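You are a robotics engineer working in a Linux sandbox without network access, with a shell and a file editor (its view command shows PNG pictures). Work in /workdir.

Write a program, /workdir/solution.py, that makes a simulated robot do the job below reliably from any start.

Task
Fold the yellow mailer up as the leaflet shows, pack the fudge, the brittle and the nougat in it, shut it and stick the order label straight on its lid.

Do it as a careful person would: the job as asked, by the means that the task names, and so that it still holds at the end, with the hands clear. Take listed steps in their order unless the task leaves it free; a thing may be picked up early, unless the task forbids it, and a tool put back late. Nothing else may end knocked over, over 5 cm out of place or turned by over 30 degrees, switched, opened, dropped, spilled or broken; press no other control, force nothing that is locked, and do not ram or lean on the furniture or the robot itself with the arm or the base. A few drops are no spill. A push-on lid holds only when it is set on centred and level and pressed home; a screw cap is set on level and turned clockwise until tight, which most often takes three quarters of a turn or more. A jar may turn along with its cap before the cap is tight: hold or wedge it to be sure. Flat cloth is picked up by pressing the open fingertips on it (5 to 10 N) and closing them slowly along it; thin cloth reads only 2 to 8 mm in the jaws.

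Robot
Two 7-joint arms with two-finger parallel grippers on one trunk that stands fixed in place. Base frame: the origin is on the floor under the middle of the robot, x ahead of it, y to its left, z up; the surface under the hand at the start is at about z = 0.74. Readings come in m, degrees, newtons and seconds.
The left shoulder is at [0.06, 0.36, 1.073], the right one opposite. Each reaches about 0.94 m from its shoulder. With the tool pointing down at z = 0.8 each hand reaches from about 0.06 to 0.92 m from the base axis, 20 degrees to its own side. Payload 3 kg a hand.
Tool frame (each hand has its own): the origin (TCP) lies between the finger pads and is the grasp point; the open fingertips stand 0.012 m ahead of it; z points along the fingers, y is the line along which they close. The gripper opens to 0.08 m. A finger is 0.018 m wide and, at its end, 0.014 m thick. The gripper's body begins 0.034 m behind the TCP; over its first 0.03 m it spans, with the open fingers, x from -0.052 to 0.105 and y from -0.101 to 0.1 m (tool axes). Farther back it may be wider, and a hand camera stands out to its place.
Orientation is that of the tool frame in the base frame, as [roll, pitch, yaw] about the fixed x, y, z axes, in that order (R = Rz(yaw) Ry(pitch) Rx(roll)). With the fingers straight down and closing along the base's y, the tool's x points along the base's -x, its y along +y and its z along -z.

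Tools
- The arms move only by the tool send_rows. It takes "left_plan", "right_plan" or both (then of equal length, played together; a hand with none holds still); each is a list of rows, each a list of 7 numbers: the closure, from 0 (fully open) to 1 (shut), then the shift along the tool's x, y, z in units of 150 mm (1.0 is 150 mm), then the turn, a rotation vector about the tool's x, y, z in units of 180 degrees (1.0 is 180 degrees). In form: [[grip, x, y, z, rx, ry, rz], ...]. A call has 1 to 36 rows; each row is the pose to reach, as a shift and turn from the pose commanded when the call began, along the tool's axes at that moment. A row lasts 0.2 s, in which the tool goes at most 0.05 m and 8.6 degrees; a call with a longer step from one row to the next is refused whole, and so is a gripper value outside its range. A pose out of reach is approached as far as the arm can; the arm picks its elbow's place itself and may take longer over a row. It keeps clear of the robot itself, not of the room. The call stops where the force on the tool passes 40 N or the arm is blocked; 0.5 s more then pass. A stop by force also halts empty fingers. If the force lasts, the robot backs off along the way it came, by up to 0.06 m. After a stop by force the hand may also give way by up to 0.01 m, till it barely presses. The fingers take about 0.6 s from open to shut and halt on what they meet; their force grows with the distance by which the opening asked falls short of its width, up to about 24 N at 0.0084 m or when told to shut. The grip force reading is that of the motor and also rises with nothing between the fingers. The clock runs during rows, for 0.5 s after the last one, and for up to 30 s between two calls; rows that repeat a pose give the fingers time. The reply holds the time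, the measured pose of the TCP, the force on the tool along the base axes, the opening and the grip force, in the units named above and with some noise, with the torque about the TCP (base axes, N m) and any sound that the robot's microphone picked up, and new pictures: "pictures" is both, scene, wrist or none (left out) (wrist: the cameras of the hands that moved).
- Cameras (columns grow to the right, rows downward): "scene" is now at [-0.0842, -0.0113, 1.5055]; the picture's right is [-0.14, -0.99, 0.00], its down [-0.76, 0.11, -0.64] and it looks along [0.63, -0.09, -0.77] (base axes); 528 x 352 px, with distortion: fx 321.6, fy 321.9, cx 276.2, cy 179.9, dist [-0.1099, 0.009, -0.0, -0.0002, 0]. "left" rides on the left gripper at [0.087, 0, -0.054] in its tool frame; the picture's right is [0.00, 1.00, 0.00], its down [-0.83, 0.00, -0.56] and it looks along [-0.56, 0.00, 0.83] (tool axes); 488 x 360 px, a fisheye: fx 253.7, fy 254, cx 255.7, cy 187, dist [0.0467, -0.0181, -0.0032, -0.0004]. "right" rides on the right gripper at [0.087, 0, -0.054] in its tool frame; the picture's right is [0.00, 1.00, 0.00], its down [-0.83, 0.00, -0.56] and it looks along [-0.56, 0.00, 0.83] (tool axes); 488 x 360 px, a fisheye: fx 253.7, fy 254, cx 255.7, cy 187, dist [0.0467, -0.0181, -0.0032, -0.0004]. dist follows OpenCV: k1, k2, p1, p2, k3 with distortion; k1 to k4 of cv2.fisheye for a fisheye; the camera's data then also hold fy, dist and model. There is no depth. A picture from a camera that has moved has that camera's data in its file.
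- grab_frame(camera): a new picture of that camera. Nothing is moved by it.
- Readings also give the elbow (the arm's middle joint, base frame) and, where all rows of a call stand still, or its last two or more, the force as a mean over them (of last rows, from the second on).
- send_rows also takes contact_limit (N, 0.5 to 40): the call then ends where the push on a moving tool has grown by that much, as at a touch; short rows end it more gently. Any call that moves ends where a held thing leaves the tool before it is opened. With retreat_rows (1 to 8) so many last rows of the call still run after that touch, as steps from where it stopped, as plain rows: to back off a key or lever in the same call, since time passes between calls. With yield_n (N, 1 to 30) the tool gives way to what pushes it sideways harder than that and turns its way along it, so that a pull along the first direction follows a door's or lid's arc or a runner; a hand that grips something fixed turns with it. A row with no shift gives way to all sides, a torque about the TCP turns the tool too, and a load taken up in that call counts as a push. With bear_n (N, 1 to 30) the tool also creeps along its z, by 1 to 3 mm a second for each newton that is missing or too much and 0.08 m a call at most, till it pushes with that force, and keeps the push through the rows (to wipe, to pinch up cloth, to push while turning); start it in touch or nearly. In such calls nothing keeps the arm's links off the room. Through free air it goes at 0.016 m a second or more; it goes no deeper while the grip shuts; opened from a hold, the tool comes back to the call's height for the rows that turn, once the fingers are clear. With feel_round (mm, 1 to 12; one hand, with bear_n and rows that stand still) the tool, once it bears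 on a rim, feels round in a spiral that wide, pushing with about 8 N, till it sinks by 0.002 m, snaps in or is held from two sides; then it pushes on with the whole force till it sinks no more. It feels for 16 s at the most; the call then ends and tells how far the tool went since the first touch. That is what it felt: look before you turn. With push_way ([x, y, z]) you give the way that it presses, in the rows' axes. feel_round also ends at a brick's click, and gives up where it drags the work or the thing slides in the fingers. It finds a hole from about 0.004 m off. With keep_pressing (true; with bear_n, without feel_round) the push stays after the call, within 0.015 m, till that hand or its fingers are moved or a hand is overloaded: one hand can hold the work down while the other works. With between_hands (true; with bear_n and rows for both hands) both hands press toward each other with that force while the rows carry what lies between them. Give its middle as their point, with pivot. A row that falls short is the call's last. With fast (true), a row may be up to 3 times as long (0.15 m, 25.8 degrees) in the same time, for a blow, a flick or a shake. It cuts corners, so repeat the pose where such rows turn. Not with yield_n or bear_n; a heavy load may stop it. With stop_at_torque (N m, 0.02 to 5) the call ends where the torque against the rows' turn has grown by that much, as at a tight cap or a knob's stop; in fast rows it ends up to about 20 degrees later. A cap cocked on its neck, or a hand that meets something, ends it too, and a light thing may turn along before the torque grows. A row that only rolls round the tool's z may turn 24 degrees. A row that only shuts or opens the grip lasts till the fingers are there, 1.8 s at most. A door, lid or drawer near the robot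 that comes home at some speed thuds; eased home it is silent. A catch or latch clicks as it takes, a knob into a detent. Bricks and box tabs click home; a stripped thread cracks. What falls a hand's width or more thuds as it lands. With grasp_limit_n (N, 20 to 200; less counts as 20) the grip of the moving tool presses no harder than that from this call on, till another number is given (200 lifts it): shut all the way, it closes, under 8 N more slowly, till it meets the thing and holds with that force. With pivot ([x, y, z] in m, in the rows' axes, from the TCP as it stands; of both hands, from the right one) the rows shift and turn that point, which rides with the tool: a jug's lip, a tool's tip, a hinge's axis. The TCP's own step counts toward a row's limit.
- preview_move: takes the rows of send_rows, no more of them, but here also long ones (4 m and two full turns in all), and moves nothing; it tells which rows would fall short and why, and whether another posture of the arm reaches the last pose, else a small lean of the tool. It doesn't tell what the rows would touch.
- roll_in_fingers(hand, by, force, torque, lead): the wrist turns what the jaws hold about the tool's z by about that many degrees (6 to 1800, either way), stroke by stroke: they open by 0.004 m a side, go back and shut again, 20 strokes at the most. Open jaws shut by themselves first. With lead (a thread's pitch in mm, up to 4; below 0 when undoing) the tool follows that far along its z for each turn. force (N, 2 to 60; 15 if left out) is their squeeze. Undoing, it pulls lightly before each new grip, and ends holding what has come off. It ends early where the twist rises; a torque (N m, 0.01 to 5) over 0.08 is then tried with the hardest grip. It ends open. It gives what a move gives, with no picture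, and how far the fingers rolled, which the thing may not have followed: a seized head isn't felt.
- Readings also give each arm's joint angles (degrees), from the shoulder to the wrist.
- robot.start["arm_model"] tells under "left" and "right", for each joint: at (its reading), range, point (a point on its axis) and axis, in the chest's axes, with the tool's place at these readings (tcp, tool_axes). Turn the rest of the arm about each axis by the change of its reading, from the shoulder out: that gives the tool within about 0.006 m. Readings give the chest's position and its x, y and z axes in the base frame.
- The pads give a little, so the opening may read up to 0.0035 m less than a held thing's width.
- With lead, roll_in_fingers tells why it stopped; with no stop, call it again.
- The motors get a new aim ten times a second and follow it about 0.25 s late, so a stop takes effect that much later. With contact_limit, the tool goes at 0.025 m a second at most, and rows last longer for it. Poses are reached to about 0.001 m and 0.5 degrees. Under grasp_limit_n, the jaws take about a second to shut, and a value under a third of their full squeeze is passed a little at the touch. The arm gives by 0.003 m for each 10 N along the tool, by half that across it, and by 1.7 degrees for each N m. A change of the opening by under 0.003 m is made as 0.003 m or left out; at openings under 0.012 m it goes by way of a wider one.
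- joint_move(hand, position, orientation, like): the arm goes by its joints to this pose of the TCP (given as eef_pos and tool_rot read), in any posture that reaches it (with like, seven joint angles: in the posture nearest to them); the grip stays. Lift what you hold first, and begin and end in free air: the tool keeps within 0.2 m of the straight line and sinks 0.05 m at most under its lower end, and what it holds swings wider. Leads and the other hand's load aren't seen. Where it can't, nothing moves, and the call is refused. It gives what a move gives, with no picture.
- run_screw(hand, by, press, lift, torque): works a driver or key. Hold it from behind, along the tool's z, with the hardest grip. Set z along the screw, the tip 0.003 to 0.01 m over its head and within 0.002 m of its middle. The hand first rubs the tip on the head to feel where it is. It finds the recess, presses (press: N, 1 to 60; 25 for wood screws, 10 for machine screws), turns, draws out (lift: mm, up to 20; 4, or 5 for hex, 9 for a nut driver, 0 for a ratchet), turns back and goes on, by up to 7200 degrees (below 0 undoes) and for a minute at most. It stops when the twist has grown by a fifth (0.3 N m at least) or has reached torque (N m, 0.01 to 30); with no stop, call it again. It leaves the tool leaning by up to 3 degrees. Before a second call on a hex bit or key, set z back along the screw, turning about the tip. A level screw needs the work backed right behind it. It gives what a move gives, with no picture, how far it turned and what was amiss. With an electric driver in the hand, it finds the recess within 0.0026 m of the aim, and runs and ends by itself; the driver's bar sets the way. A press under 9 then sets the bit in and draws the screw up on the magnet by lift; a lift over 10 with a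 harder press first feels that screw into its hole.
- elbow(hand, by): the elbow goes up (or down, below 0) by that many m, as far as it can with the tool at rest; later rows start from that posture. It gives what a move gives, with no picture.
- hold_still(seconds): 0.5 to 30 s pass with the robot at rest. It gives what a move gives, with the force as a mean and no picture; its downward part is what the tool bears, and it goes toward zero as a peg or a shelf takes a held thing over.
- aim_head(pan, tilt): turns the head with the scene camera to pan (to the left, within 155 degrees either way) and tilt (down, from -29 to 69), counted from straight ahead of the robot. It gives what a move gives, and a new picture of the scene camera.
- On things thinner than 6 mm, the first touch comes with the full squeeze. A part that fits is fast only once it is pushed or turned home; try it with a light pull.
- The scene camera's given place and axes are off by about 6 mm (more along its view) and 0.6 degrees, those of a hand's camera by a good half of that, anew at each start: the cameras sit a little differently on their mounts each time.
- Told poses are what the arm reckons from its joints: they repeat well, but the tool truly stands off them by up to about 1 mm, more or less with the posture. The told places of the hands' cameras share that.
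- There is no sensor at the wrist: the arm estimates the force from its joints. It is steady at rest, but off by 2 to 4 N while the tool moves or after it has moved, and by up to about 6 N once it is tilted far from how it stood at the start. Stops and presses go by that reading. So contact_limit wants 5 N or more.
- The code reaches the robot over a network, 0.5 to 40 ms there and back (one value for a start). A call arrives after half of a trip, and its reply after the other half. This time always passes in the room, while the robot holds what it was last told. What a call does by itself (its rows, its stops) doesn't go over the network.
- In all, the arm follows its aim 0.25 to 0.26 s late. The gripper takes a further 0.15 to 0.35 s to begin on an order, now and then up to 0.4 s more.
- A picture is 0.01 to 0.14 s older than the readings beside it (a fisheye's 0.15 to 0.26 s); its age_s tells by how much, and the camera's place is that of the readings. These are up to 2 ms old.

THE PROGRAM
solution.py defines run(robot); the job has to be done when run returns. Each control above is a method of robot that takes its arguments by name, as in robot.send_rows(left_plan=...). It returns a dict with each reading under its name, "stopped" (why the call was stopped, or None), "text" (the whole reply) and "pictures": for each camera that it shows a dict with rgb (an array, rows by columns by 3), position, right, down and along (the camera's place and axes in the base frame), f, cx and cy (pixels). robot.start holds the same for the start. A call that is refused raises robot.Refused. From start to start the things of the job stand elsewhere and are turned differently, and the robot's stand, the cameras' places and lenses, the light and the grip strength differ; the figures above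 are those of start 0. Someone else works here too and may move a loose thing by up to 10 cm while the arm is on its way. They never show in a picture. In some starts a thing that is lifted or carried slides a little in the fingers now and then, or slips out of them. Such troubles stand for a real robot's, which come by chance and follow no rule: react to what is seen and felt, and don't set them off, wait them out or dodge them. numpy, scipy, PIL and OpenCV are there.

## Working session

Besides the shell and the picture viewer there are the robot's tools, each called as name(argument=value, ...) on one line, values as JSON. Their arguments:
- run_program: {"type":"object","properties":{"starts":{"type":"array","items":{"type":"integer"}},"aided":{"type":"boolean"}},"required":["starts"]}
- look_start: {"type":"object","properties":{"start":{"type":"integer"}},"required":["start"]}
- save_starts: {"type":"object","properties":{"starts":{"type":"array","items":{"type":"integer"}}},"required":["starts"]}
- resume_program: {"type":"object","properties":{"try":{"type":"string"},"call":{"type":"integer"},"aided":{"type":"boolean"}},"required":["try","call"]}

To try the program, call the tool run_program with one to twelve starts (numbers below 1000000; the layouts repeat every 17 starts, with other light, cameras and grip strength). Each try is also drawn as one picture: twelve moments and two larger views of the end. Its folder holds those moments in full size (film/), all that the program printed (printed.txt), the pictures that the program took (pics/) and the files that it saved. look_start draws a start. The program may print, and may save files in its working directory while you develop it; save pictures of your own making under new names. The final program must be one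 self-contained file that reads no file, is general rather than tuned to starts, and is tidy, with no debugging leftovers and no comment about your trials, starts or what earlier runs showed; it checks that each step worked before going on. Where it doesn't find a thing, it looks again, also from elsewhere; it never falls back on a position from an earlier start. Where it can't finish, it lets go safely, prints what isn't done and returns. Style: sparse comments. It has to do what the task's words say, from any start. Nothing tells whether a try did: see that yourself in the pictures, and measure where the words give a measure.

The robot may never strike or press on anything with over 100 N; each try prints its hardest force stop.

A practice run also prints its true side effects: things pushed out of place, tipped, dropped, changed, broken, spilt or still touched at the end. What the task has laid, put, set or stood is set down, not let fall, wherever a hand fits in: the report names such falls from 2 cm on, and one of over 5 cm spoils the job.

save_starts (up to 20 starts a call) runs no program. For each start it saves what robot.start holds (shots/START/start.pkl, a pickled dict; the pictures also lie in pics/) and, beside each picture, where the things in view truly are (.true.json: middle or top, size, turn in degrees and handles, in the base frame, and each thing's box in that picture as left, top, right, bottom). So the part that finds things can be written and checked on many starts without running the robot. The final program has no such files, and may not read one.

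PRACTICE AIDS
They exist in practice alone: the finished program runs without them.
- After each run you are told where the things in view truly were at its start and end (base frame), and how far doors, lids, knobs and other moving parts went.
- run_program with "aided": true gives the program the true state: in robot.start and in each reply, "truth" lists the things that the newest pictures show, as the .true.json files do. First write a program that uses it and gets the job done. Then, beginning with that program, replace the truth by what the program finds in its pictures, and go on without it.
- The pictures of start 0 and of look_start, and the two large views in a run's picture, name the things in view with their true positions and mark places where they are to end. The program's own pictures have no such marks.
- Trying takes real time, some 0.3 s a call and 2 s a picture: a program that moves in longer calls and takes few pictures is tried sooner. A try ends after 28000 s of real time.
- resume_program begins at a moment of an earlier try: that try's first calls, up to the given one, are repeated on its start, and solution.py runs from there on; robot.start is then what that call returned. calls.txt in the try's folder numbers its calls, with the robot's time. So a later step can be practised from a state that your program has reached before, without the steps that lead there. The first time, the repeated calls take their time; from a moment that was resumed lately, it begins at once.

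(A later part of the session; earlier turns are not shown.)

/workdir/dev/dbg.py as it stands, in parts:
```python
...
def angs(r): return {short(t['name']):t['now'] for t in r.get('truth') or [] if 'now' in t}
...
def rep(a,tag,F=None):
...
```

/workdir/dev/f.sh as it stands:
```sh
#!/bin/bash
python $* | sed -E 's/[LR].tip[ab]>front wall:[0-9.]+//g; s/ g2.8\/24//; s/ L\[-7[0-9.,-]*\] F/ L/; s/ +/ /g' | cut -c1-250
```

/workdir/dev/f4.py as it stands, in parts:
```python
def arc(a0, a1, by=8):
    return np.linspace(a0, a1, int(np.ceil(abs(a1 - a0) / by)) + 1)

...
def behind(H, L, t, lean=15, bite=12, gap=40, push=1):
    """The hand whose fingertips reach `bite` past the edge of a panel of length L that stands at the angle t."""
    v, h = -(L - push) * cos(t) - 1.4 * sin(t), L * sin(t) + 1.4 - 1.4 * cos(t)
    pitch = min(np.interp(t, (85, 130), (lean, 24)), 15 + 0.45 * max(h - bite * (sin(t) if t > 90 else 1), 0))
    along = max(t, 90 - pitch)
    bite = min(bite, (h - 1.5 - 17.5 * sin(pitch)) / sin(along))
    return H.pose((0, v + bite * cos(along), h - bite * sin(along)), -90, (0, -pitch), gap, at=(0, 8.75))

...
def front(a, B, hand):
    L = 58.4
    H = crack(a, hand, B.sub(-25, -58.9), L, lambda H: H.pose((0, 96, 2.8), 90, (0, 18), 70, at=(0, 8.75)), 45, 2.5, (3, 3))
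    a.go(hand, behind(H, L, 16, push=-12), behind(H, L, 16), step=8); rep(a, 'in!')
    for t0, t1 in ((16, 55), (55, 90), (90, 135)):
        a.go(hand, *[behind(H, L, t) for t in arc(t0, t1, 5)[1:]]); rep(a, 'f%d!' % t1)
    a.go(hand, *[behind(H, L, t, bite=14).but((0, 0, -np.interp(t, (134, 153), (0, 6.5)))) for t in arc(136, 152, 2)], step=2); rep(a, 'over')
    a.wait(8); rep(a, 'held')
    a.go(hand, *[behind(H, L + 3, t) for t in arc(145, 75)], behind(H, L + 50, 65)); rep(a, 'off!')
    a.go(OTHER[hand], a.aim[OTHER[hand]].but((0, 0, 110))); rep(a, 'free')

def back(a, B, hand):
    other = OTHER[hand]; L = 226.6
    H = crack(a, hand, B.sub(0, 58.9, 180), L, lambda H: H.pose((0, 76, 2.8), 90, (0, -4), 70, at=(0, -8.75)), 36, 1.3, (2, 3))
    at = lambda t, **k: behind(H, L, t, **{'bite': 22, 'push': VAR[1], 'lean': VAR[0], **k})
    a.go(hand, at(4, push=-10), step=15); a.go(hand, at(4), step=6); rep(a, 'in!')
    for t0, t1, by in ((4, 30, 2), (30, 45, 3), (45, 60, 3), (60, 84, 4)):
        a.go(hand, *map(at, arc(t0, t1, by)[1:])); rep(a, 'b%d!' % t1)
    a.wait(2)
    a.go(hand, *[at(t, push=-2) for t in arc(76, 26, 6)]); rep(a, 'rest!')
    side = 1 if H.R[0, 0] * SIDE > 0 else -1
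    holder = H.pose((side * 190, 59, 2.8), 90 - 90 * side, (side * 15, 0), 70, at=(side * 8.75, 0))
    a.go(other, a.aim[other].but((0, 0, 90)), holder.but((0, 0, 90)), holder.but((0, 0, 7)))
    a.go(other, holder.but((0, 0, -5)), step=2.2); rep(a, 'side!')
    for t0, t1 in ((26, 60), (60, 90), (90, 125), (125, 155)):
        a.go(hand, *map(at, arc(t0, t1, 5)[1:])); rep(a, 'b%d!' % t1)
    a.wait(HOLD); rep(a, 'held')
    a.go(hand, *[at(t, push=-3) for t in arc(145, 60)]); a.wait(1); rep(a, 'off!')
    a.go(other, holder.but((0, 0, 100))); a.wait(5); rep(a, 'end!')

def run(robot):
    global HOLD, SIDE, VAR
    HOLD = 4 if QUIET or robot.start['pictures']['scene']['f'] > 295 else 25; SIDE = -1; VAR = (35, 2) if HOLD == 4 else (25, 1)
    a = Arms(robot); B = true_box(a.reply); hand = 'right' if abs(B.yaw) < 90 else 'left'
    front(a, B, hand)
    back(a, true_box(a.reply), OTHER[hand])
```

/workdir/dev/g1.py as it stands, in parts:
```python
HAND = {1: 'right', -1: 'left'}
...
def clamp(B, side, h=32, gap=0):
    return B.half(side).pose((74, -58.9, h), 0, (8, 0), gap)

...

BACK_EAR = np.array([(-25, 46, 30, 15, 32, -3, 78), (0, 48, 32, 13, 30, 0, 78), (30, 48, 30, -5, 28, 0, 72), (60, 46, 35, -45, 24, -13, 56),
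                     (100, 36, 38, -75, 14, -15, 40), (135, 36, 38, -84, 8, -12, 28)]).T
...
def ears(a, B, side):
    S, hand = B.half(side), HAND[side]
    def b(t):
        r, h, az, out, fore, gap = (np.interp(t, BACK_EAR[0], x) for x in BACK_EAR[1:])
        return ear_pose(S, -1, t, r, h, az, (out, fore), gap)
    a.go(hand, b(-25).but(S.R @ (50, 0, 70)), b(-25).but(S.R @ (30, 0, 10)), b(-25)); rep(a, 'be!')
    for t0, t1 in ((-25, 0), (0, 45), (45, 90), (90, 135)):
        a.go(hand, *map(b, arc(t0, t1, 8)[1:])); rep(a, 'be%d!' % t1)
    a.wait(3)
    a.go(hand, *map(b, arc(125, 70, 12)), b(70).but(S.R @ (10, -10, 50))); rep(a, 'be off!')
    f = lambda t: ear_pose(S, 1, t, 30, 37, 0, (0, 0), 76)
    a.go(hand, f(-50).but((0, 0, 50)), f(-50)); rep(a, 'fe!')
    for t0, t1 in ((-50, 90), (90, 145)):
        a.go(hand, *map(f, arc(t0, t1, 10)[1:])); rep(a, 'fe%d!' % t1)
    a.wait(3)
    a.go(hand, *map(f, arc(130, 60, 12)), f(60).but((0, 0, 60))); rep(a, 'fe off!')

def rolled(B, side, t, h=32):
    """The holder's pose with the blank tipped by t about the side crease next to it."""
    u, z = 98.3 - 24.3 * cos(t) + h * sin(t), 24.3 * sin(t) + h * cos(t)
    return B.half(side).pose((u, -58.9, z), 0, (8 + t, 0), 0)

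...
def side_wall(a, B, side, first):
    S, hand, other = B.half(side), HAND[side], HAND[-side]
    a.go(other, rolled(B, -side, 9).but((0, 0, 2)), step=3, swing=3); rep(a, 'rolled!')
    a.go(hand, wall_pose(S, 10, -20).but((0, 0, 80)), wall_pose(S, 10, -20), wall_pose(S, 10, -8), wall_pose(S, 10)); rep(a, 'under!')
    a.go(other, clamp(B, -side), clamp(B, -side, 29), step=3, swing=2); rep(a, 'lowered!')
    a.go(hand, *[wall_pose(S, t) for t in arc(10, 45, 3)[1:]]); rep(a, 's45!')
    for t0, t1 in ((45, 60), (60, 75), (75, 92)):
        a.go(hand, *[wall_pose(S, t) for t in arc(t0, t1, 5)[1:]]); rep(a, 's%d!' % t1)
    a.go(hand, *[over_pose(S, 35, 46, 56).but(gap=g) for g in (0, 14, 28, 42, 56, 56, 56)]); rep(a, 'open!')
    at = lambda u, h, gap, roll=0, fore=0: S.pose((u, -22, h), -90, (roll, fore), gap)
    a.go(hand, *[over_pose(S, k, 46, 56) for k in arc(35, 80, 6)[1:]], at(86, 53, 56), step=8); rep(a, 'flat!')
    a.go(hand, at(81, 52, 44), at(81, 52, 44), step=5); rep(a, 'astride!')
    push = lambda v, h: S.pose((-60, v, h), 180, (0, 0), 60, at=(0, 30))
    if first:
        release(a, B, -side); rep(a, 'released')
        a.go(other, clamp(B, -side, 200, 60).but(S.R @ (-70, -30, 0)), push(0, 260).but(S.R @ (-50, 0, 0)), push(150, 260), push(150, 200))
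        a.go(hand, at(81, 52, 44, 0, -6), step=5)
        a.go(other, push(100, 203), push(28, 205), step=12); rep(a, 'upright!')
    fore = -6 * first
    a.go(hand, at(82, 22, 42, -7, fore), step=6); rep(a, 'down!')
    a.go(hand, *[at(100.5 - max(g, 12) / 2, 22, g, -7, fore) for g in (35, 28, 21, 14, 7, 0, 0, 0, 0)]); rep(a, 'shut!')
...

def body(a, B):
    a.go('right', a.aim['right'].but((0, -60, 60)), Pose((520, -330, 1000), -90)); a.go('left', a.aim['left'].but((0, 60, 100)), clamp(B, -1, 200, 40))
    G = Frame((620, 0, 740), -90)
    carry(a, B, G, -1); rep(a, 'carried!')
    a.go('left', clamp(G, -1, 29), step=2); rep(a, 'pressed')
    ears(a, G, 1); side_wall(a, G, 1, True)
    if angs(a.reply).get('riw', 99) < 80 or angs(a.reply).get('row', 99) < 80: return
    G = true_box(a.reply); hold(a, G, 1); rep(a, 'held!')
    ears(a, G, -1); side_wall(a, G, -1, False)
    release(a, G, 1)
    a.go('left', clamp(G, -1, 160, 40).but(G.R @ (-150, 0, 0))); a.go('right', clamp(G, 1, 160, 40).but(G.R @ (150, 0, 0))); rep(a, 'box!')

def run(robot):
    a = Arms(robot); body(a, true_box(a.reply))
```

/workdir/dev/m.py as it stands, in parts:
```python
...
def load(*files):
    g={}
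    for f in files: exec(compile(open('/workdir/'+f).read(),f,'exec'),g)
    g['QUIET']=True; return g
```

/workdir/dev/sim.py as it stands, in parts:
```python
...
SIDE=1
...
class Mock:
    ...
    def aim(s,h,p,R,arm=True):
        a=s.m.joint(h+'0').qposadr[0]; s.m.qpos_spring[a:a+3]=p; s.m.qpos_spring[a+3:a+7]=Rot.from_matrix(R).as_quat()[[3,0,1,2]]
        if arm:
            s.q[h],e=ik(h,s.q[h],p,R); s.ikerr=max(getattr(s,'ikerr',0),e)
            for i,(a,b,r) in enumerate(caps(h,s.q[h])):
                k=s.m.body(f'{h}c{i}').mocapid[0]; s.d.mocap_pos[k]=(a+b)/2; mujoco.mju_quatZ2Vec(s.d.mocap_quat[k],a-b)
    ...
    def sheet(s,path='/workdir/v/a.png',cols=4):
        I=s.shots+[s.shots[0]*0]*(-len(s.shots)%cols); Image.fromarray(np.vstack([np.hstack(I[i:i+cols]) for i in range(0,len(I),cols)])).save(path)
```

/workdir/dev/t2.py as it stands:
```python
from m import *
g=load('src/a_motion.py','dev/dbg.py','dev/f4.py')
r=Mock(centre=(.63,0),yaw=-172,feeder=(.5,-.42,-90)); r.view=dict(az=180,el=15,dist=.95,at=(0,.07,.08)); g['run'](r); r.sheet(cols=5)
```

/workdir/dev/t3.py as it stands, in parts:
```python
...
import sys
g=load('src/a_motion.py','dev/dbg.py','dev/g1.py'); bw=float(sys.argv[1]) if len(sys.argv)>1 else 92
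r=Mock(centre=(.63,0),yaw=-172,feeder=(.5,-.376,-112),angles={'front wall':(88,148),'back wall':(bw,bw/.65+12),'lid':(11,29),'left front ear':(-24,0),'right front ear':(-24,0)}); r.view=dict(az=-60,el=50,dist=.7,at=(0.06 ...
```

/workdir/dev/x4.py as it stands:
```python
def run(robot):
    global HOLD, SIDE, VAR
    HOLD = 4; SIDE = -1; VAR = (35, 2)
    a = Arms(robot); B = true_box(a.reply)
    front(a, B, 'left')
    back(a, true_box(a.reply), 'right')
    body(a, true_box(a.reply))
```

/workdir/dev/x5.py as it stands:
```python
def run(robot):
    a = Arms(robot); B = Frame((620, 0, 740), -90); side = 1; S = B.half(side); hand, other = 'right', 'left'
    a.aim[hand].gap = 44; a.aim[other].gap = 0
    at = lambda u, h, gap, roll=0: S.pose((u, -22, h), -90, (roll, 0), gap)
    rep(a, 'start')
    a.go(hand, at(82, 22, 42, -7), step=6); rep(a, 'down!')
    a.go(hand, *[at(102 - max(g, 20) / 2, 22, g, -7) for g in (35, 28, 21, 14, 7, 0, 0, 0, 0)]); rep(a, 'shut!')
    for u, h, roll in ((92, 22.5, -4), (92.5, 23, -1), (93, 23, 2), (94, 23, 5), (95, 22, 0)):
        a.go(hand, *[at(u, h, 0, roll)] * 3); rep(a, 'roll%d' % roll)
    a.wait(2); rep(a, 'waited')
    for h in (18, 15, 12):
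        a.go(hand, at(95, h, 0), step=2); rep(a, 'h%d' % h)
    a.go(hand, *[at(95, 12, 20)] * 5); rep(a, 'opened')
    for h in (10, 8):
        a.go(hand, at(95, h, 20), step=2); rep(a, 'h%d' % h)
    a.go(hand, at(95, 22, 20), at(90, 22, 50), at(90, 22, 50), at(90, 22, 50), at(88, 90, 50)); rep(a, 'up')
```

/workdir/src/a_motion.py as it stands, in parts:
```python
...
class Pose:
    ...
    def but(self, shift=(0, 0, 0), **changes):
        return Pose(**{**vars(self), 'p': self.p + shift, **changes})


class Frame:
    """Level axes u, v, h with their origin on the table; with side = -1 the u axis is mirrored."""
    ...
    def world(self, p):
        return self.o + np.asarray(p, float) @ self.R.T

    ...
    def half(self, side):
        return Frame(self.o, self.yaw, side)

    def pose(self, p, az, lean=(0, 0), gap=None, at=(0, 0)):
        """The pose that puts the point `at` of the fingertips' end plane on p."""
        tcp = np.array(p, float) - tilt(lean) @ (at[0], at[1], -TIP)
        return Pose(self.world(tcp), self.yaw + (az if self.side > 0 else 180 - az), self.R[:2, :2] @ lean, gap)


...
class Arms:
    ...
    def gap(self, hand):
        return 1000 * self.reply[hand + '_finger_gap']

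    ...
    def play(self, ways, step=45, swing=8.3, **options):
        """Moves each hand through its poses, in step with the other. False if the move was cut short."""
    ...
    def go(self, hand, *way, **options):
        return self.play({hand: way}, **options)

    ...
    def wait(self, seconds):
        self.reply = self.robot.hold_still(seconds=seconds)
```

```bash
cd /workdir; python - <<'E'
s=open('dev/f4.py').read()
i=s.index("    for t0, t1 in ((26, 60), (60, 90), (90, 125), (125, 155)):")
s=s[:i]+'''    a.go(hand, *map(at, arc(26, 125, 5)[1:])); rep(a, 'b125!')
    low = lambda t: behind(H, L, t, lean=24, bite=176, push=2).but((0, 0, -np.interp(t, (134, 147), (0, 6.5))))
    a.go(hand, at(125, lean=24), low(125), step=15); rep(a, 'slid!')
    a.go(hand, *map(low, arc(125, 145, 2)), step=3); rep(a, 'b145!')
    K = Frame(H.world((0, 54, 24)), H.yaw + 180)
    lift = lambda t, push=0: behind(K, 167, t, lean=30, bite=20, gap=0, push=push)
    a.go(other, holder.but((0, 0, 120)), lift(10, -40).but((0, 0, 70)), lift(10, -40), lift(10)); rep(a, 'below!')
    a.go(hand, *map(low, arc(145, TOP, 2)), step=2); rep(a, 'over!')
    a.go(other, *map(lift, arc(10, 52, 5))); rep(a, 'lifted!')
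    a.wait(4); rep(a, 'held')
    a.go(other, *map(lift, arc(50, 25, 6)), lift(25, -50)); rep(a, 'lowered')
    a.go(hand, *[low(t) for t in arc(TOP, 112, 5)], low(110).but(H.R @ (0, -70, 10)), step=12); rep(a, 'off!')
    a.play({hand: [a.aim[hand].but(H.R @ (0, -20, 130))], other: [a.aim[other].but((0, 0, 60))]}); rep(a, 'end!')
'''
s=s.replace("for t in arc(136, 152, 2)], step=2)","for t in arc(136, 154, 2)], step=2)").replace("(134, 153), (0, 6.5)","(134, 153), (0, 7)")
open('dev/f4.py','w').write(s)
s=open('dev/g1.py').read()
i=s.index("    push = lambda v, h"); j=s.index("def body")
s=s[:i]+'''    a.go(hand, at(82, 22, 42, -7), step=6); rep(a, 'down!')
    a.go(hand, *[at(100.5 - max(g, 12) / 2, 22, g, -7) for g in (35, 28, 21, 14, 7, 0, 0, 0, 0)]); rep(a, 'shut!')
    a.go(hand, *[at(95, 22, 0, roll) for roll in (-3, 1, 1)]); rep(a, 'roll')
    a.go(hand, at(95, 15, 0, -4), step=2); rep(a, 'press')
    a.wait(2); rep(a, 'waited')
    a.go(hand, *[at(95, 20, 20)] * 5); rep(a, 'opened')
    a.go(hand, at(95, 20, 20), step=2)
    a.go(hand, at(95, 9, 20), step=2); rep(a, 'home!')
    a.go(hand, at(95, 22, 20), at(93, 90, 30)); rep(a, 'done!')

'''+s[j:]
s=s.replace("BACK_EAR = np.array([(-25,","BACK_EAR = np.array([(-50, 44, 30, 15, 32, -3, 78), (-25,")
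s=s.replace("a.go(hand, b(-25).but(S.R @ (50, 0, 70)), b(-25).but(S.R @ (30, 0, 10)), b(-25))","a.go(hand, b(-50).but(S.R @ (50, 0, 70)), b(-50).but(S.R @ (30, 0, 10)), b(-50))").replace("((-25, 0), (0, 45)","((-50, 0), (0, 45)")
s=s.replace("a.go(other, clamp(B, -side), clamp(B, -side, 29), step=3, swing=2)","a.go(other, clamp(B, -side, 33), step=3, swing=2); a.go(other, clamp(B, -side, 29), step=1.5)")
s=s.replace("if angs(a.reply).get('riw', 99) < 80 or angs(a.reply).get('row', 99) < 80: return","if abs(angs(a.reply).get('riw', 90) - 90) > 8 or angs(a.reply).get('row', 99) < 80: return")
open('dev/g1.py','w').write(s)
s=open('dev/x4.py').read().replace("global HOLD, SIDE, VAR","global HOLD, SIDE, VAR, TOP; TOP = 157")
open('dev/x4.py','w').write(s)
E
cat src/a_motion.py dev/dbg.py dev/f4.py dev/g1.py dev/x4.py > solution.py
cat > dev/t4.py <<'E'
from m import *
g=load('src/a_motion.py','dev/dbg.py','dev/f4.py','dev/g1.py')
r=Mock(centre=(.63,0),yaw=-172,feeder=(.5,-.376,-112),angles={'front wall':(88,148),'left front ear':(-20,0),'right front ear':(-20,0)}); r.view=dict(az=-10,el=30,dist=.9,at=(0,0,.07))
g.update(HOLD=4,SIDE=-1,VAR=(35,2),TOP=157); a=g['Arms'](r); g['back'](a,g['true_box'](a.reply),'right'); r.shots=r.shots[-10:]; r.sheet(cols=5)
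E
cd dev; timeout 550 ./f.sh t4.py | tail -11
```

```text
side! 36.9 fw=84 bw=24 l=9 lfe=-20 rfe=-20 rwt=-0.6 riw=0.5 [628,15,742 y-172.0 t0] L[184.6,12.8,16.7] F[-0.0,-0.0,12.7] g70.0/0 R[-0.0,279.2,86.4] F[0.0,0.0,0.0] g40.0/0 
b125! 41.4 fw=84 bw=105 l=23 tf=1.9 lfe=-20 rfe=-20 rwt=-0.6 riw=0.5 [628,15,742 y-172.0 t0] L[184.7,12.8,16.7] F[-0.0,0.0,12.3] g70.0/0 R[-0.0,-30.2,177.3] F[0.0,0.3,0.5] g40.0/0 
slid! 44.3 fw=84 bw=109 l=12 lfe=-20 rfe=-20 rwt=-0.6 riw=0.5 [628,15,742 y-172.0 t0] L[184.7,12.8,16.7] F[-0.0,0.1,12.3] g70.0/0 R[-0.0,58.5,51.9] F[-0.0,2.0,2.3] g40.0/0 
b145! 47.0 fw=84 bw=137 l=12 lfe=-20 rfe=-20 rwt=-0.6 riw=0.5 [628,15,741 y-172.0 t0] L[184.7,12.8,16.6] F[0.0,0.0,12.2] g70.0/0 R[-0.0,45.9,35.1] F[-0.0,0.8,3.6] g40.0/0 
below! 51.5 fw=84 bw=136 l=12 lfe=-20 rfe=-20 [628,15,741 y-172.1 t0] L[0.3,-152.0,42.7] F[-0.0,-0.0,0.0] g0.0/22 R[-0.0,46.8,34.7] F[-0.0,1.3,2.5] g40.0/0 L.box>tuck flap:0.0
over! 53.6 fw=84 bw=140 l=6 tf=-1.6 lfe=-20 lbe=-2.8 rfe=-20 rbe=-2.8 [627,21,741 y-172.0 t0] L[0.1,-146.9,42.7] F[0.0,-0.7,0.2] g0.0/22 R[0.1,47.8,30.9] F[-0.1,3.1,18.4] g40.0/0 R.tipa>back wall:18.6 R.tipb>back wall:10.0 L.box>tuck flap:0.9
lifted! 56.1 fw=84 bw=138 l=-10 tf=-6 lfe=-20 lbe=-1.4 rfe=-20 rbe=-1.4 [627,23,741 y-171.9 t0] L[-0.1,-81.7,144.7] F[0.2,-0.8,-0.5] g0.0/22 R[0.2,50.4,29.8] F[0.0,3.3,15.6] g39.9/0 L.box>tuck flap:1.0 L.mounta>tuck flap:1.0 L.mountb>tuck flap:0.7
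held 60.1 fw=85 bw=138 l=-10 tf=-6 lfe=-20 lbe=-1.4 rfe=-20 rbe=-1.4 [627,23,741 y-172.0 t0] L[-0.0,-81.7,144.7] F[0.1,-0.8,-0.5] g0.0/22 R[-0.0,50.2,29.9] F[0.1,3.0,15.9] g39.9/0 L.mounta>tuck flap:0.8 L.mountb>tuck flap:0.1
lowered 62.2 fw=84 bw=138 l=12 lfe=-20 lbe=-0.9 rfe=-20 rbe=-0.9 [627,26,741 y-172.2 t0] L[0.9,-171.5,83.5] F[0.0,0.0,0.0] g0.0/22 R[0.1,52.9,27.6] F[0.5,1.0,1.2] g39.9/0 R.tipa>back wall:11.7 R.tipb>back wall:12.8 L.mounta>tuck flap:1.0 L.mountb>tuc
off! 66.1 fw=84 bw=82 l=11 lfe=-20 rfe=-20 [624,43,742 y-172.0 t0] L[0.1,-154.7,83.5] F[0.0,0.0,0.0] g0.0/22 R[0.1,167.7,67.0] F[0.0,0.0,0.0] g40.0/0 R.box>lid:0.6
end! 67.2 fw=84 bw=82 l=11 lfe=-20 rfe=-20 [624,43,742 y-172.0 t0] L[0.1,-154.7,143.5] F[0.0,0.0,0.0] g0.0/22 R[0.1,187.7,197.0] F[0.0,0.0,0.0] g40.0/0 
```

View /workdir/v/a.png

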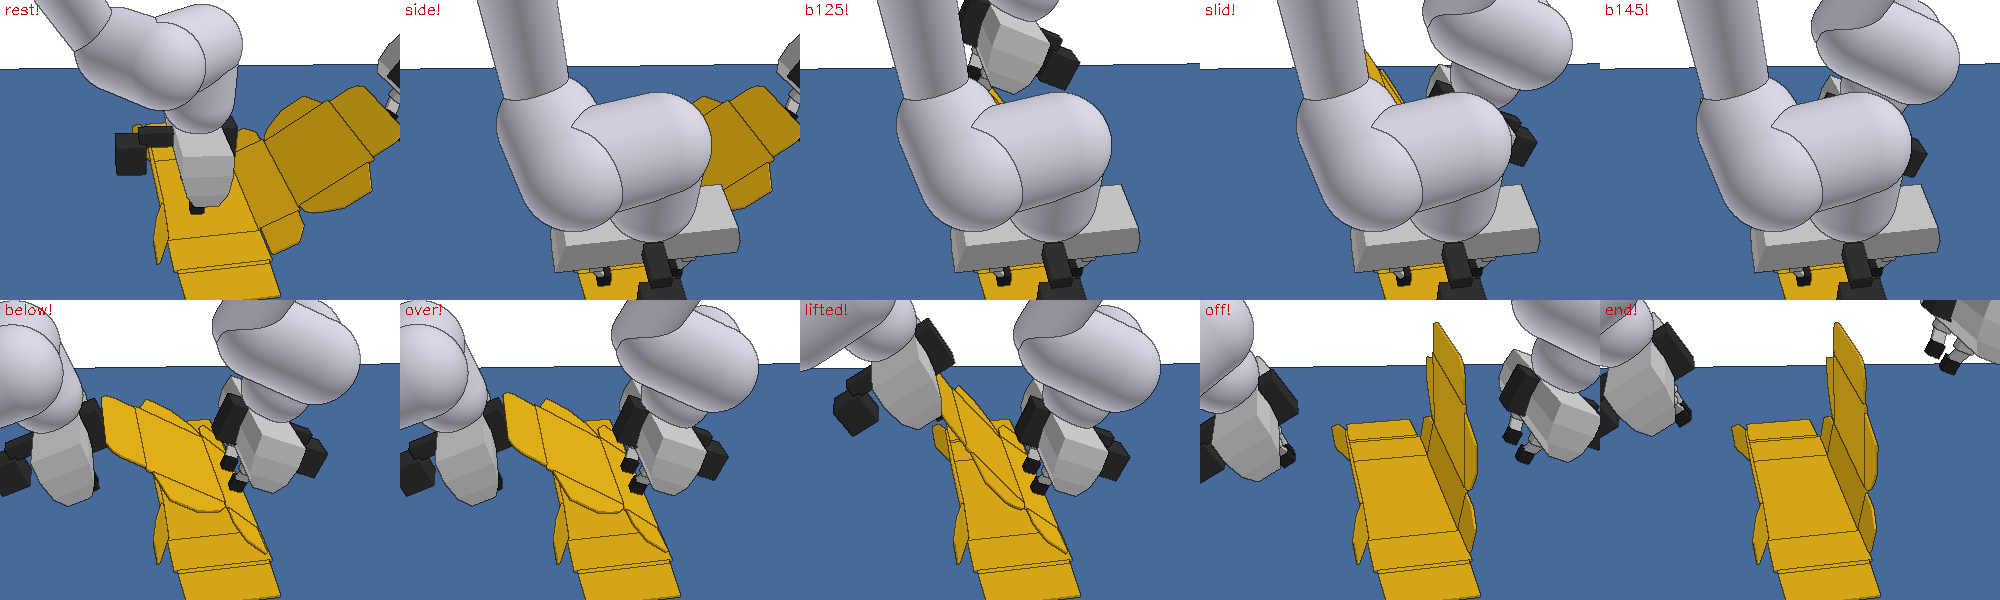

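```bash
cd /workdir; python - <<'E'
s=open('dev/f4.py').read()
i=s.index("    a.go(hand, *map(low, arc(125, 145, 2)), step=3)")
s=s[:i]+'''    a.go(hand, *map(low, arc(125, TOP, 2)), step=2.5); rep(a, 'over!')
    a.wait(8); rep(a, 'held')
    a.go(hand, *map(low, arc(TOP, 138, 3)), step=4); rep(a, 'eased!')
    K = Frame(H.world((0, 44, 39)), H.yaw + 180)
    lift = lambda t, push=0: behind(K, 167, t, lean=25, bite=20, gap=0, push=push)
    a.go(other, holder.but((0, 0, 120)), lift(24, -50).but((0, 0, 50)), lift(24, -50), lift(24)); rep(a, 'below!')
    a.go(other, *map(lift, arc(24, 68, 5))); rep(a, 'lifted!')
    a.wait(3); rep(a, 'held')
    a.go(other, *map(lift, arc(64, 40, 6)), lift(35, -50)); rep(a, 'lowered')
    a.go(hand, *[low(t) for t in arc(138, 112, 5)], low(110).but(H.R @ (0, -80, 10)), step=12); rep(a, 'off!')
    a.play({hand: [a.aim[hand].but(H.R @ (0, -20, 130))], other: [a.aim[other].but((0, 0, 60))]}); rep(a, 'end!')
'''
open('dev/f4.py','w').write(s)
E
cat src/a_motion.py dev/dbg.py dev/f4.py dev/g1.py dev/x4.py > solution.py
cd dev; timeout 550 ./f.sh t4.py | tail -10
```

```text
slid! 44.3 fw=84 bw=109 l=12 lfe=-20 rfe=-20 rwt=-0.6 riw=0.5 [628,15,742 y-172.0 t0] L[184.7,12.8,16.7] F[-0.0,0.1,12.3] g70.0/0 R[-0.0,58.5,51.9] F[-0.0,2.0,2.3] g40.0/0 
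over! 49.4 fw=84 bw=140 l=12 lfe=-20 lbe=-3.7 rfe=-20 rbe=-3.6 rwt=-0.8 riw=0.7 [627,20,741 y-170.9 t0] L[184.8,14.8,16.7] F[0.5,-2.2,12.4] g69.6/1 R[0.4,47.5,30.9] F[-0.1,3.0,19.4] g40.0/0 R.tipa>back wall:19.6 L.tipa>right inner wall:16.8
held 57.4 fw=85 bw=138 l=13 lfe=-20 lbe=-0.5 rfe=-20 rbe=-0.5 [626,29,741 y-169.2 t0] L[185.7,17.4,16.7] F[0.7,-1.7,12.3] g70.0/0 R[2.0,55.5,26.5] F[-0.5,1.8,7.4] g39.9/0 
eased! 59.5 fw=85 bw=107 l=12 lfe=-20 rfe=-20 [625,29,742 y-169.1 t0] L[185.7,17.5,16.7] F[0.7,-1.4,12.4] g69.8/1 R[2.7,64.7,41.8] F[-0.0,1.4,-0.2] g40.0/0 
below! 64.4 fw=84 bw=95 l=12 lfe=-20 rfe=-20 [625,36,741 y-170.1 t0] L[-3.8,-108.1,96.2] F[0.0,0.0,0.0] g0.0/22 R[2.2,71.4,42.0] F[0.0,0.4,0.2] g40.0/0 R.box>lid:0.2
lifted! 66.9 fw=84 bw=95 l=12 lfe=-20 rfe=-20 [625,36,741 y-170.1 t0] L[-0.9,-19.8,183.4] F[0.0,0.0,0.0] g0.0/22 R[2.2,71.4,41.9] F[0.0,0.4,0.2] g40.0/0 R.box>lid:0.1
held 69.9 fw=84 bw=95 l=12 lfe=-20 rfe=-20 [625,36,741 y-170.1 t0] L[-0.9,-19.8,183.4] F[0.0,0.0,0.0] g0.0/22 R[2.2,71.3,42.0] F[0.0,0.4,0.2] g40.0/0 R.box>lid:0.1
lowered 71.8 fw=84 bw=95 l=12 lfe=-20 rfe=-20 [625,36,741 y-170.1 t0] L[-4.6,-133.5,124.2] F[0.0,0.0,0.0] g0.0/22 R[2.2,71.3,41.9] F[0.0,0.4,0.1] g40.0/0 R.box>lid:0.1
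off! 75.1 fw=84 bw=81 l=11 lfe=-20 rfe=-20 [624,37,742 y-170.2 t0] L[-4.5,-133.0,124.2] F[0.0,0.0,0.0] g0.0/22 R[5.1,171.5,67.0] F[0.0,0.0,0.0] g40.0/0 R.box>lid:0.4
end! 76.2 fw=84 bw=81 l=11 lfe=-20 rfe=-20 [624,37,742 y-170.2 t0] L[-4.5,-133.0,184.2] F[0.0,0.0,0.0] g0.0/22 R[5.7,191.5,197.0] F[0.0,0.0,0.0] g40.0/0 
```

run_program(starts=[9], aided=true)

```text
start 9: the program ran to its end; ended at 201 s after 83 calls; force stops 0; side effects: sw box front is still touched; picture: runs/043_start9/film.png
truly, at the start (base frame, m): yellow mailer middle [0.629, -0.001, 0.741], turned -172.0 degrees; fudge middle [0.499, 0.239, 0.748], turned 129.0 degrees; yellow mailer inside top [0.629, -0.005, 0.743], turned -172.0 degrees; brittle middle [0.656, 0.316, 0.748], turned -70.0 degrees; nougat middle [0.496, 0.387, 0.748], turned 102.0 degrees; order label middle [0.46, -0.359, 0.815], turned -112.0 degrees; yellow mailer right back ear middle [0.522, -0.105, 0.741], turned to 0.0 degrees (shut 90.0, open 0.0); yellow mailer right lid wing middle [0.547, -0.192, 0.741], turned to 0.0 degrees (shut 90.0, open 0.0); yellow mailer right outer wall middle [0.502, -0.02, 0.741], turned to -0.0 degrees (shut 90.0, open 0.0); yellow mailer back wall middle [0.642, -0.089, 0.741], turned to -0.0 degrees (shut 90.0, open 0.0); yellow mailer right wall top middle [0.469, -0.025, 0.741], turned to 0.0 degrees (shut 90.0, open 0.0); yellow mailer right inner wall middle [0.437, -0.029, 0.741], turned to 0.0 degrees (shut 90.0, open 0.0); yellow mailer lid middle [0.654, -0.175, 0.741], turned to -0.0 degrees (shut 90.0, open 0.0); yellow mailer right front ear middle [0.496, 0.068, 0.741], turned to -0.0 degrees (shut 90.0, open 0.0); yellow mailer tuck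 flap middle [0.666, -0.257, 0.741], turned to -0.0 degrees (shut 90.0, open 0.0); yellow mailer front wall middle [0.616, 0.086, 0.741], turned to 0.0 degrees (shut 90.0, open 0.0)
truly, at the end (base frame, m): yellow mailer middle [0.622, -0.001, 0.742], turned -90.0 degrees; fudge middle [0.499, 0.239, 0.748], turned 129.0 degrees; yellow mailer inside top [0.626, -0.001, 0.743], turned -90.0 degrees; brittle middle [0.656, 0.316, 0.748], turned -70.0 degrees; nougat middle [0.496, 0.387, 0.748], turned 102.0 degrees; order label middle [0.46, -0.36, 0.815], turned -112.0 degrees; yellow mailer left front ear middle [0.552, 0.117, 0.77], turned to -25.0 degrees (shut 90.0, open 0.0); yellow mailer right inner wall middle [0.623, -0.11, 0.805], turned to 69.2 degrees (shut 90.0, open 0.0); yellow mailer right wall top middle [0.623, -0.137, 0.791], turned to 37.3 degrees (shut 90.0, open 0.0); yellow mailer right front ear middle [0.589, -0.098, 0.77], turned to 86.5 degrees (shut 90.0, open 0.0); yellow mailer front wall middle [0.563, -0.001, 0.771], turned to 89.6 degrees (shut 90.0, open 0.0); yellow mailer right outer wall middle [0.623, -0.118, 0.765], turned to 51.0 degrees (shut 90.0, open 0.0); yellow mailer left outer wall middle [0.622, 0.127, 0.742], turned to 0.8 degrees (shut 90.0, open 0.0); yellow mailer right back ear middle [0.66, -0.1, 0.773], turned to 80.9 degrees (shut 90.0, open 0.0); yellow mailer right lid wing middle [0.697, -0.11, 0.858], turned to 0.0 degrees (shut 90.0, open 0.0); yellow mailer left wall top middle [0.622, 0.16, 0.742], turned to 1.3 degrees (shut 90.0, open 0.0)
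truly, parts that move: yellow mailer right back ear turns from 90 (shut) to 0 (open) degrees: 0 at the start, -54.6 to 128.3 on the way, 80.9 at the end; yellow mailer right lid wing turns from 90 (shut) to 0 (open) degrees: 0 at the start, 0 to 0 on the way, 0 at the end; yellow mailer right outer wall turns from 90 (shut) to 0 (open) degrees: -0 at the start, -0.2 to 90.5 on the way, 51 at the end; yellow mailer back wall turns from 90 (shut) to 0 (open) degrees: -0 at the start, -0 to 155 on the way, 82.5 at the end; yellow mailer right wall top turns from 90 (shut) to 0 (open) degrees: 0 at the start, -0.1 to 72.9 on the way, 37.3 at the end; yellow mailer right inner wall turns from 90 (shut) to 0 (open) degrees: 0 at the start, 0 to 119.6 on the way, 69.2 at the end; yellow mailer lid turns from 90 (shut) to 0 (open) degrees: -0 at the start, -11 to 22.5 on the way, -0.8 at the end; yellow mailer right front ear turns from 90 (shut) to 0 (open) degrees: -0 at the start, -49.5 to 147 on the way, 86.5 at the end
```

```bash
cd /workdir; ./lg 9 | sed -E 's/ (low|lwt|liw)=[0-9]\.[0-9]//g' | grep -vE "^(touch|hold|pre |c[0-9]|let go|in!|f[0-9]|b[3-8]|rest|side!|be[0-9]|s[0-9]|fe[0-9!])" | cut -c1-170 | head -52
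```

```text
/workdir/runs/043_start9
over 28.8 fw=148 lfe=-30 rfe=-30 [631,-6,741 y-172.0 t0]  L[3.5,-3.7,17.7] R[1.5,3.4,11.4]  
held 37.2 fw=152 lfe=-50 rfe=-50 [631,-6,741 y-172.0 t0]  L[0.2,0.8,11.6] R[1.9,3.3,11.8]  
off! 40.2 fw=90 lfe=-25 rfe=-25 [631,-6,741 y-172.0 t0]  L[-2.6,-1.0,-1.4] R[3.0,3.5,12.7]  
free 41.4 fw=90 lfe=-25 rfe=-25 [630,-6,742 y-172.0 t0]  L[-2.2,-0.9,-0.3] R[-0.4,0.6,-0.2]  
b125! 84.0 tf=1.4 l=17 rfe=-25 fw=90 [631,-3,742 y-172.0 t0]  L[0.3,-2.4,13.3] R[0.7,-0.8,1.1]  
slid! 86.9 bw=121 l=9 rfe=-25 fw=90 [631,-3,741 y-172.0 t0]  L[0.7,-3.5,15.3] R[-0.1,1.6,2.0]  
over! 92.0 bw=147 l=9 rbe=-21 fw=90 rfe=-25 lbe=-21 [631,-3,741 y-172.0 t0]  L[-1.5,-1.5,12.3] R[9.2,7.5,29.3]  
held 100.5 bw=155 l=-4.3 rbe=-55 fw=89 rfe=-25 lbe=-55 [631,-3,741 y-172.0 t0]  L[-1.2,-1.8,12.8] R[4.0,-0.2,16.6]  
eased! 102.6 bw=137 l=2.5 rbe=-27 fw=89 rfe=-25 lbe=-27 [631,-3,741 y-172.0 t0]  L[-0.5,-2.0,13.2] R[-0.4,1.2,-1.6]  
below! 107.6 bw=131 tf=0.9 l=3.1 fw=89 rbe=-27 lbe=-27 rfe=-25 [635,6,741 y-176.0 t0]  L[-2.6,-2.4,0.1] R[0.5,-0.1,2.0]  
lifted! 110.1 tf=-1.4 bw=124 l=-11 fw=89 rbe=-27 lbe=-27 [635,10,741 y-176.0 t0]  L[-2.6,-2.9,1.5] R[1.1,1.9,6.0]  
held 113.6 tf=-1.4 bw=124 l=-11 fw=89 rbe=-27 lbe=-27 [635,10,741 y-176.0 t0]  L[-2.9,-2.5,1.2] R[1.2,2.2,6.0]  
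lowered 116.2 bw=127 l=-0.9 tf=-1.4 fw=89 rbe=-27 lbe=-27 [635,10,741 y-176.0 t0]  L[-2.9,-1.3,0.4] R[-0.6,-0.8,1.7]  
off! 119.5 bw=92 l=-0.8 fw=89 rbe=-27 lbe=-27 rfe=-25 tf=-1.4 lfe=-25 [635,17,741 y-175.0 t0]  L[-1.9,-0.7,-0.5] R[-0.5,-0.9,-1.5]  
end! 121.4 tf=-1.4 l=-0.8 fw=89 rfe=-25 bw=92 lfe=-25 lbe=-27 rbe=-27 [635,17,741 y-175.0 t0]  L[-3.9,-0.8,-0.1] R[-1.3,0.0,-0.2]  
pinched! 130.5 lfe=-25 fw=90 lbe=-27 bw=92 l=-0.8 rfe=-25 [635,17,742 y-175.0 t0]  L[-1.5,-0.3,-0.2]  
carried! 135.2 lfe=-25 fw=90 lbe=-27 bw=88 l=-0.8 rfe=-25 [621,-1,742 y-90.0 t0]  L[-0.5,2.3,1.2]  
pressed 136.1 lfe=-25 fw=90 lbe=-27 bw=88 l=-0.8 rfe=-25 [621,-1,742 y-90.0 t0]  L[-0.4,2.0,5.8]  
be! 138.7 rbe=-27 lfe=-25 fw=90 bw=87 [621,-1,742 y-90.0 t0]  L[0.2,1.8,6.4] R[-0.5,0.3,-0.5]  
be off! 152.8 lfe=-25 fw=90 rbe=72 rfe=-25 [621,-1,742 y-90.0 t0]  L[0.2,2.6,4.7] R[-0.9,1.0,-0.4]  
fe off! 166.5 lfe=-25 fw=90 rfe=83 lbe=-27 bw=80 [621,0,742 y-90.0 t0]  L[-0.3,2.7,4.3] R[0.6,0.7,-1.2]  
rolled! 168.0 lfe=-25 rfe=83 fw=91 low=6 rbe=72 [621,1,760 y-90.0 t9]  L[-2.4,2.5,0.7] R[0.5,1.0,-0.7]  
under! 170.1 lfe=-25 fw=91 low=6 lbe=-25 rfe=83 [621,1,760 y-90.0 t9]  L[0.1,2.0,0.1] R[0.9,0.5,-1.5]  
lowered! 172.7 riw=4.1 lfe=-25 rwt=4.7 fw=90 row=9 rfe=83 rbe=72 [621,0,742 y-90.0 t0]  L[-1.8,0.2,7.7] R[1.5,0.5,-1.6]  
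open! 183.2 lfe=-25 riw=14 rwt=22 fw=90 rfe=90 row=90 rbe=91 [622,0,742 y-90.0 t0]  L[-2.9,0.6,6.8] R[2.3,1.0,-0.3]  
flat! 185.9 rwt=68 riw=39 rfe=90 row=90 lfe=-25 rbe=97 fw=90 [623,0,741 y-89.0 t0]  L[-2.2,0.7,6.7] R[3.2,0.7,3.8]  
astride! 187.0 rwt=70 riw=41 rfe=89 lfe=-25 row=88 rbe=92 fw=90 [623,0,741 y-89.0 t0]  L[-1.8,1.6,5.2] R[1.6,0.7,3.2]  
down! 188.7 rfe=90 riw=82 row=89 rwt=63 lfe=-25 rbe=90 fw=90 bw=80 [623,0,741 y-90.0 t0]  L[-1.6,1.1,6.1] R[-0.6,1.9,2.3]  
shut! 191.3 rfe=90 riw=118 row=90 rwt=61 lfe=-25 rbe=90 fw=90 bw=82 [623,1,742 y-90.0 t0]  L[-3.3,1.8,5.9] R[3.0,0.2,4.1]  
roll 192.4 rfe=90 riw=120 row=90 rwt=60 lfe=-25 rbe=90 fw=90 bw=82 [623,0,741 y-90.0 t0]  L[-1.6,2.4,5.2] R[-0.8,-1.2,1.5]  
press 193.7 rfe=90 riw=119 row=90 rwt=61 lfe=-25 rbe=90 fw=90 bw=82 [623,0,741 y-89.0 t0]  L[-1.4,3.1,4.8] R[3.1,-5.4,17.1]  
waited 196.2 rfe=90 riw=119 row=90 rwt=61 lfe=-25 rbe=90 fw=90 bw=82 [623,0,741 y-89.0 t0]  L[-1.4,3.2,4.8] R[3.1,-5.5,17.4]  
opened 197.7 rfe=90 row=90 riw=113 rwt=58 lfe=-25 rbe=90 fw=90 bw=82 [623,0,741 y-90.0 t0]  L[-2.1,2.0,5.6] R[-0.4,-0.5,0.5]  
home! 200.1 rfe=90 row=89 riw=98 rwt=73 lfe=-25 rbe=89 fw=89 bw=82 [623,0,741 y-90.0 t0]  L[-1.2,2.5,5.4] R[-1.5,-6.5,18.0]  
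done! 201.2 lfe=-25 riw=69 rwt=37 rfe=86 fw=90 row=51 rbe=81 [622,-1,742 y-90.0 t0]  L[0.4,2.5,5.3] R[1.3,0.9,-1.1]  
```

```bash
cd /workdir; python - <<'E'
s=open('dev/g1.py').read()
s=s.replace("""def rolled(""","""def straighten(a, B, side):
    poke = lambda v, out=0: B.half(side).pose((122 + out, v, 130), 0, (30, 0), 0, at=(0, -13.3))
    a.go(HAND[side], poke(20, 70), poke(115, 70), poke(115)); rep(a, 'behind!')
    a.go(HAND[side], poke(45), poke(45), poke(70), step=8); rep(a, 'poked!')
    a.go(HAND[side], poke(70, 70)); rep(a, 'away')

def rolled(""")
i=s.index("    a.go(hand, at(82, 22, 42, -7), step=6)"); j=s.index("def body")
s=s[:i]+'''    a.go(hand, at(82, 22, 42, -7), step=6); rep(a, 'down!')
    a.go(hand, *[at(100.5 - max(g, 12) / 2, 22, g, -7) for g in (35, 28, 21, 14, 7, 0, 0, 0, 0)]); rep(a, 'shut!')
    if a.gap(hand) > 11.5:
        a.go(hand, *[at(95, 22, 0, roll) for roll in (-3, 1, 4, 4)]); rep(a, 'roll')
    a.go(hand, at(95, 20, 0, -3), step=2)
    a.go(hand, at(95, 12, 0, -5), step=2); rep(a, 'press')
    a.wait(3); rep(a, 'waited')
    a.go(hand, *[at(95, 20, 20)] * 5); rep(a, 'opened')
    a.go(hand, at(95, 20, 20), step=2)
    a.go(hand, at(95, 9, 20), step=2); rep(a, 'home!')
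    a.go(hand, at(95, 22, 20), at(93, 90, 30)); rep(a, 'done!')

'''+s[j:]
s=s.replace("    ears(a, G, 1); side_wall(a, G, 1, True)\n","    ears(a, G, 1); rest(a, G)\n\ndef rest(a, G):\n    straighten(a, G, 1); side_wall(a, G, 1, True)\n")
open('dev/g1.py','w').write(s)
open('dev/x5.py','w').write('''def run(robot):
    a = Arms(robot); G = Frame((620, 0, 740), -90); a.aim['left'] = clamp(G, -1, 29); rest(a, G)
''')
E
cat src/a_motion.py dev/dbg.py dev/g1.py dev/x5.py > solution.py; grep " 166.5 " runs/043_start9/calls.txt
```

```text
63 166.5 s send_rows
```

resume_program(try="043_start9", call=63, aided=true)

```text
start 9: the program ran to its end; ended at 209 s after 23 calls; force stops 0; side effects: sw box front is still touched; picture: runs/044_start9/film.png
truly, at the start (base frame, m): yellow mailer middle [0.629, -0.001, 0.741], turned -172.0 degrees; fudge middle [0.499, 0.239, 0.748], turned 129.0 degrees; yellow mailer inside top [0.629, -0.005, 0.743], turned -172.0 degrees; brittle middle [0.656, 0.316, 0.748], turned -70.0 degrees; nougat middle [0.496, 0.387, 0.748], turned 102.0 degrees; order label middle [0.46, -0.359, 0.815], turned -112.0 degrees; yellow mailer right back ear middle [0.522, -0.105, 0.741], turned to 0.0 degrees (shut 90.0, open 0.0); yellow mailer right lid wing middle [0.547, -0.192, 0.741], turned to 0.0 degrees (shut 90.0, open 0.0); yellow mailer right outer wall middle [0.502, -0.02, 0.741], turned to -0.0 degrees (shut 90.0, open 0.0); yellow mailer back wall middle [0.642, -0.089, 0.741], turned to -0.0 degrees (shut 90.0, open 0.0); yellow mailer right wall top middle [0.469, -0.025, 0.741], turned to 0.0 degrees (shut 90.0, open 0.0); yellow mailer right inner wall middle [0.437, -0.029, 0.741], turned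 to 0.0 degrees (shut 90.0, open 0.0); yellow mailer lid middle [0.654, -0.175, 0.741], turned to -0.0 degrees (shut 90.0, open 0.0); yellow mailer right front ear middle [0.496, 0.068, 0.741], turned to -0.0 degrees (shut 90.0, open 0.0); yellow mailer tuck flap middle [0.666, -0.257, 0.741], turned to -0.0 degrees (shut 90.0, open 0.0); yellow mailer front wall middle [0.616, 0.086, 0.741], turned to 0.0 degrees (shut 90.0, open 0.0)
truly, at the end (base frame, m): yellow mailer middle [0.622, -0.001, 0.742], turned -90.0 degrees; fudge middle [0.499, 0.239, 0.748], turned 129.0 degrees; yellow mailer inside top [0.626, -0.001, 0.743], turned -90.0 degrees; brittle middle [0.656, 0.316, 0.748], turned -70.0 degrees; nougat middle [0.496, 0.387, 0.748], turned 102.0 degrees; order label middle [0.46, -0.36, 0.815], turned -112.0 degrees; yellow mailer left front ear middle [0.551, 0.117, 0.77], turned to -25.0 degrees (shut 90.0, open 0.0); yellow mailer right inner wall middle [0.622, -0.11, 0.806], turned to 65.7 degrees (shut 90.0, open 0.0); yellow mailer right wall top middle [0.622, -0.137, 0.791], turned to 41.1 degrees (shut 90.0, open 0.0); yellow mailer right front ear middle [0.589, -0.098, 0.77], turned to 86.7 degrees (shut 90.0, open 0.0); yellow mailer front wall middle [0.563, -0.001, 0.771], turned to 89.9 degrees (shut 90.0, open 0.0); yellow mailer right outer wall middle [0.622, -0.118, 0.765], turned to 50.6 degrees (shut 90.0, open 0.0); yellow mailer left outer wall middle [0.621, 0.127, 0.742], turned to 0.8 degrees (shut 90.0, open 0.0); yellow mailer right back ear middle [0.659, -0.1, 0.773], turned to 81.0 degrees (shut 90.0, open 0.0); yellow mailer right lid wing middle [0.694, -0.11, 0.859], turned to 1.4 degrees (shut 90.0, open 0.0);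 yellow mailer left wall top middle [0.621, 0.159, 0.742], turned to 1.3 degrees (shut 90.0, open 0.0)
truly, parts that move: yellow mailer right back ear turns from 90 (shut) to 0 (open) degrees: 0 at the start, -54.6 to 128.3 on the way, 81 at the end; yellow mailer right lid wing turns from 90 (shut) to 0 (open) degrees: 0 at the start, 0 to 1.4 on the way, 1.4 at the end; yellow mailer right outer wall turns from 90 (shut) to 0 (open) degrees: -0 at the start, -0.2 to 90.5 on the way, 50.6 at the end; yellow mailer back wall turns from 90 (shut) to 0 (open) degrees: -0 at the start, -0 to 155 on the way, 82.9 at the end; yellow mailer right wall top turns from 90 (shut) to 0 (open) degrees: 0 at the start, -0.1 to 75.5 on the way, 41.1 at the end; yellow mailer right inner wall turns from 90 (shut) to 0 (open) degrees: 0 at the start, 0 to 115.3 on the way, 65.7 at the end; yellow mailer lid turns from 90 (shut) to 0 (open) degrees: -0 at the start, -11 to 22.5 on the way, 1.6 at the end; yellow mailer right front ear turns from 90 (shut) to 0 (open) degrees: -0 at the start, -49.5 to 147 on the way, 86.7 at the end
```

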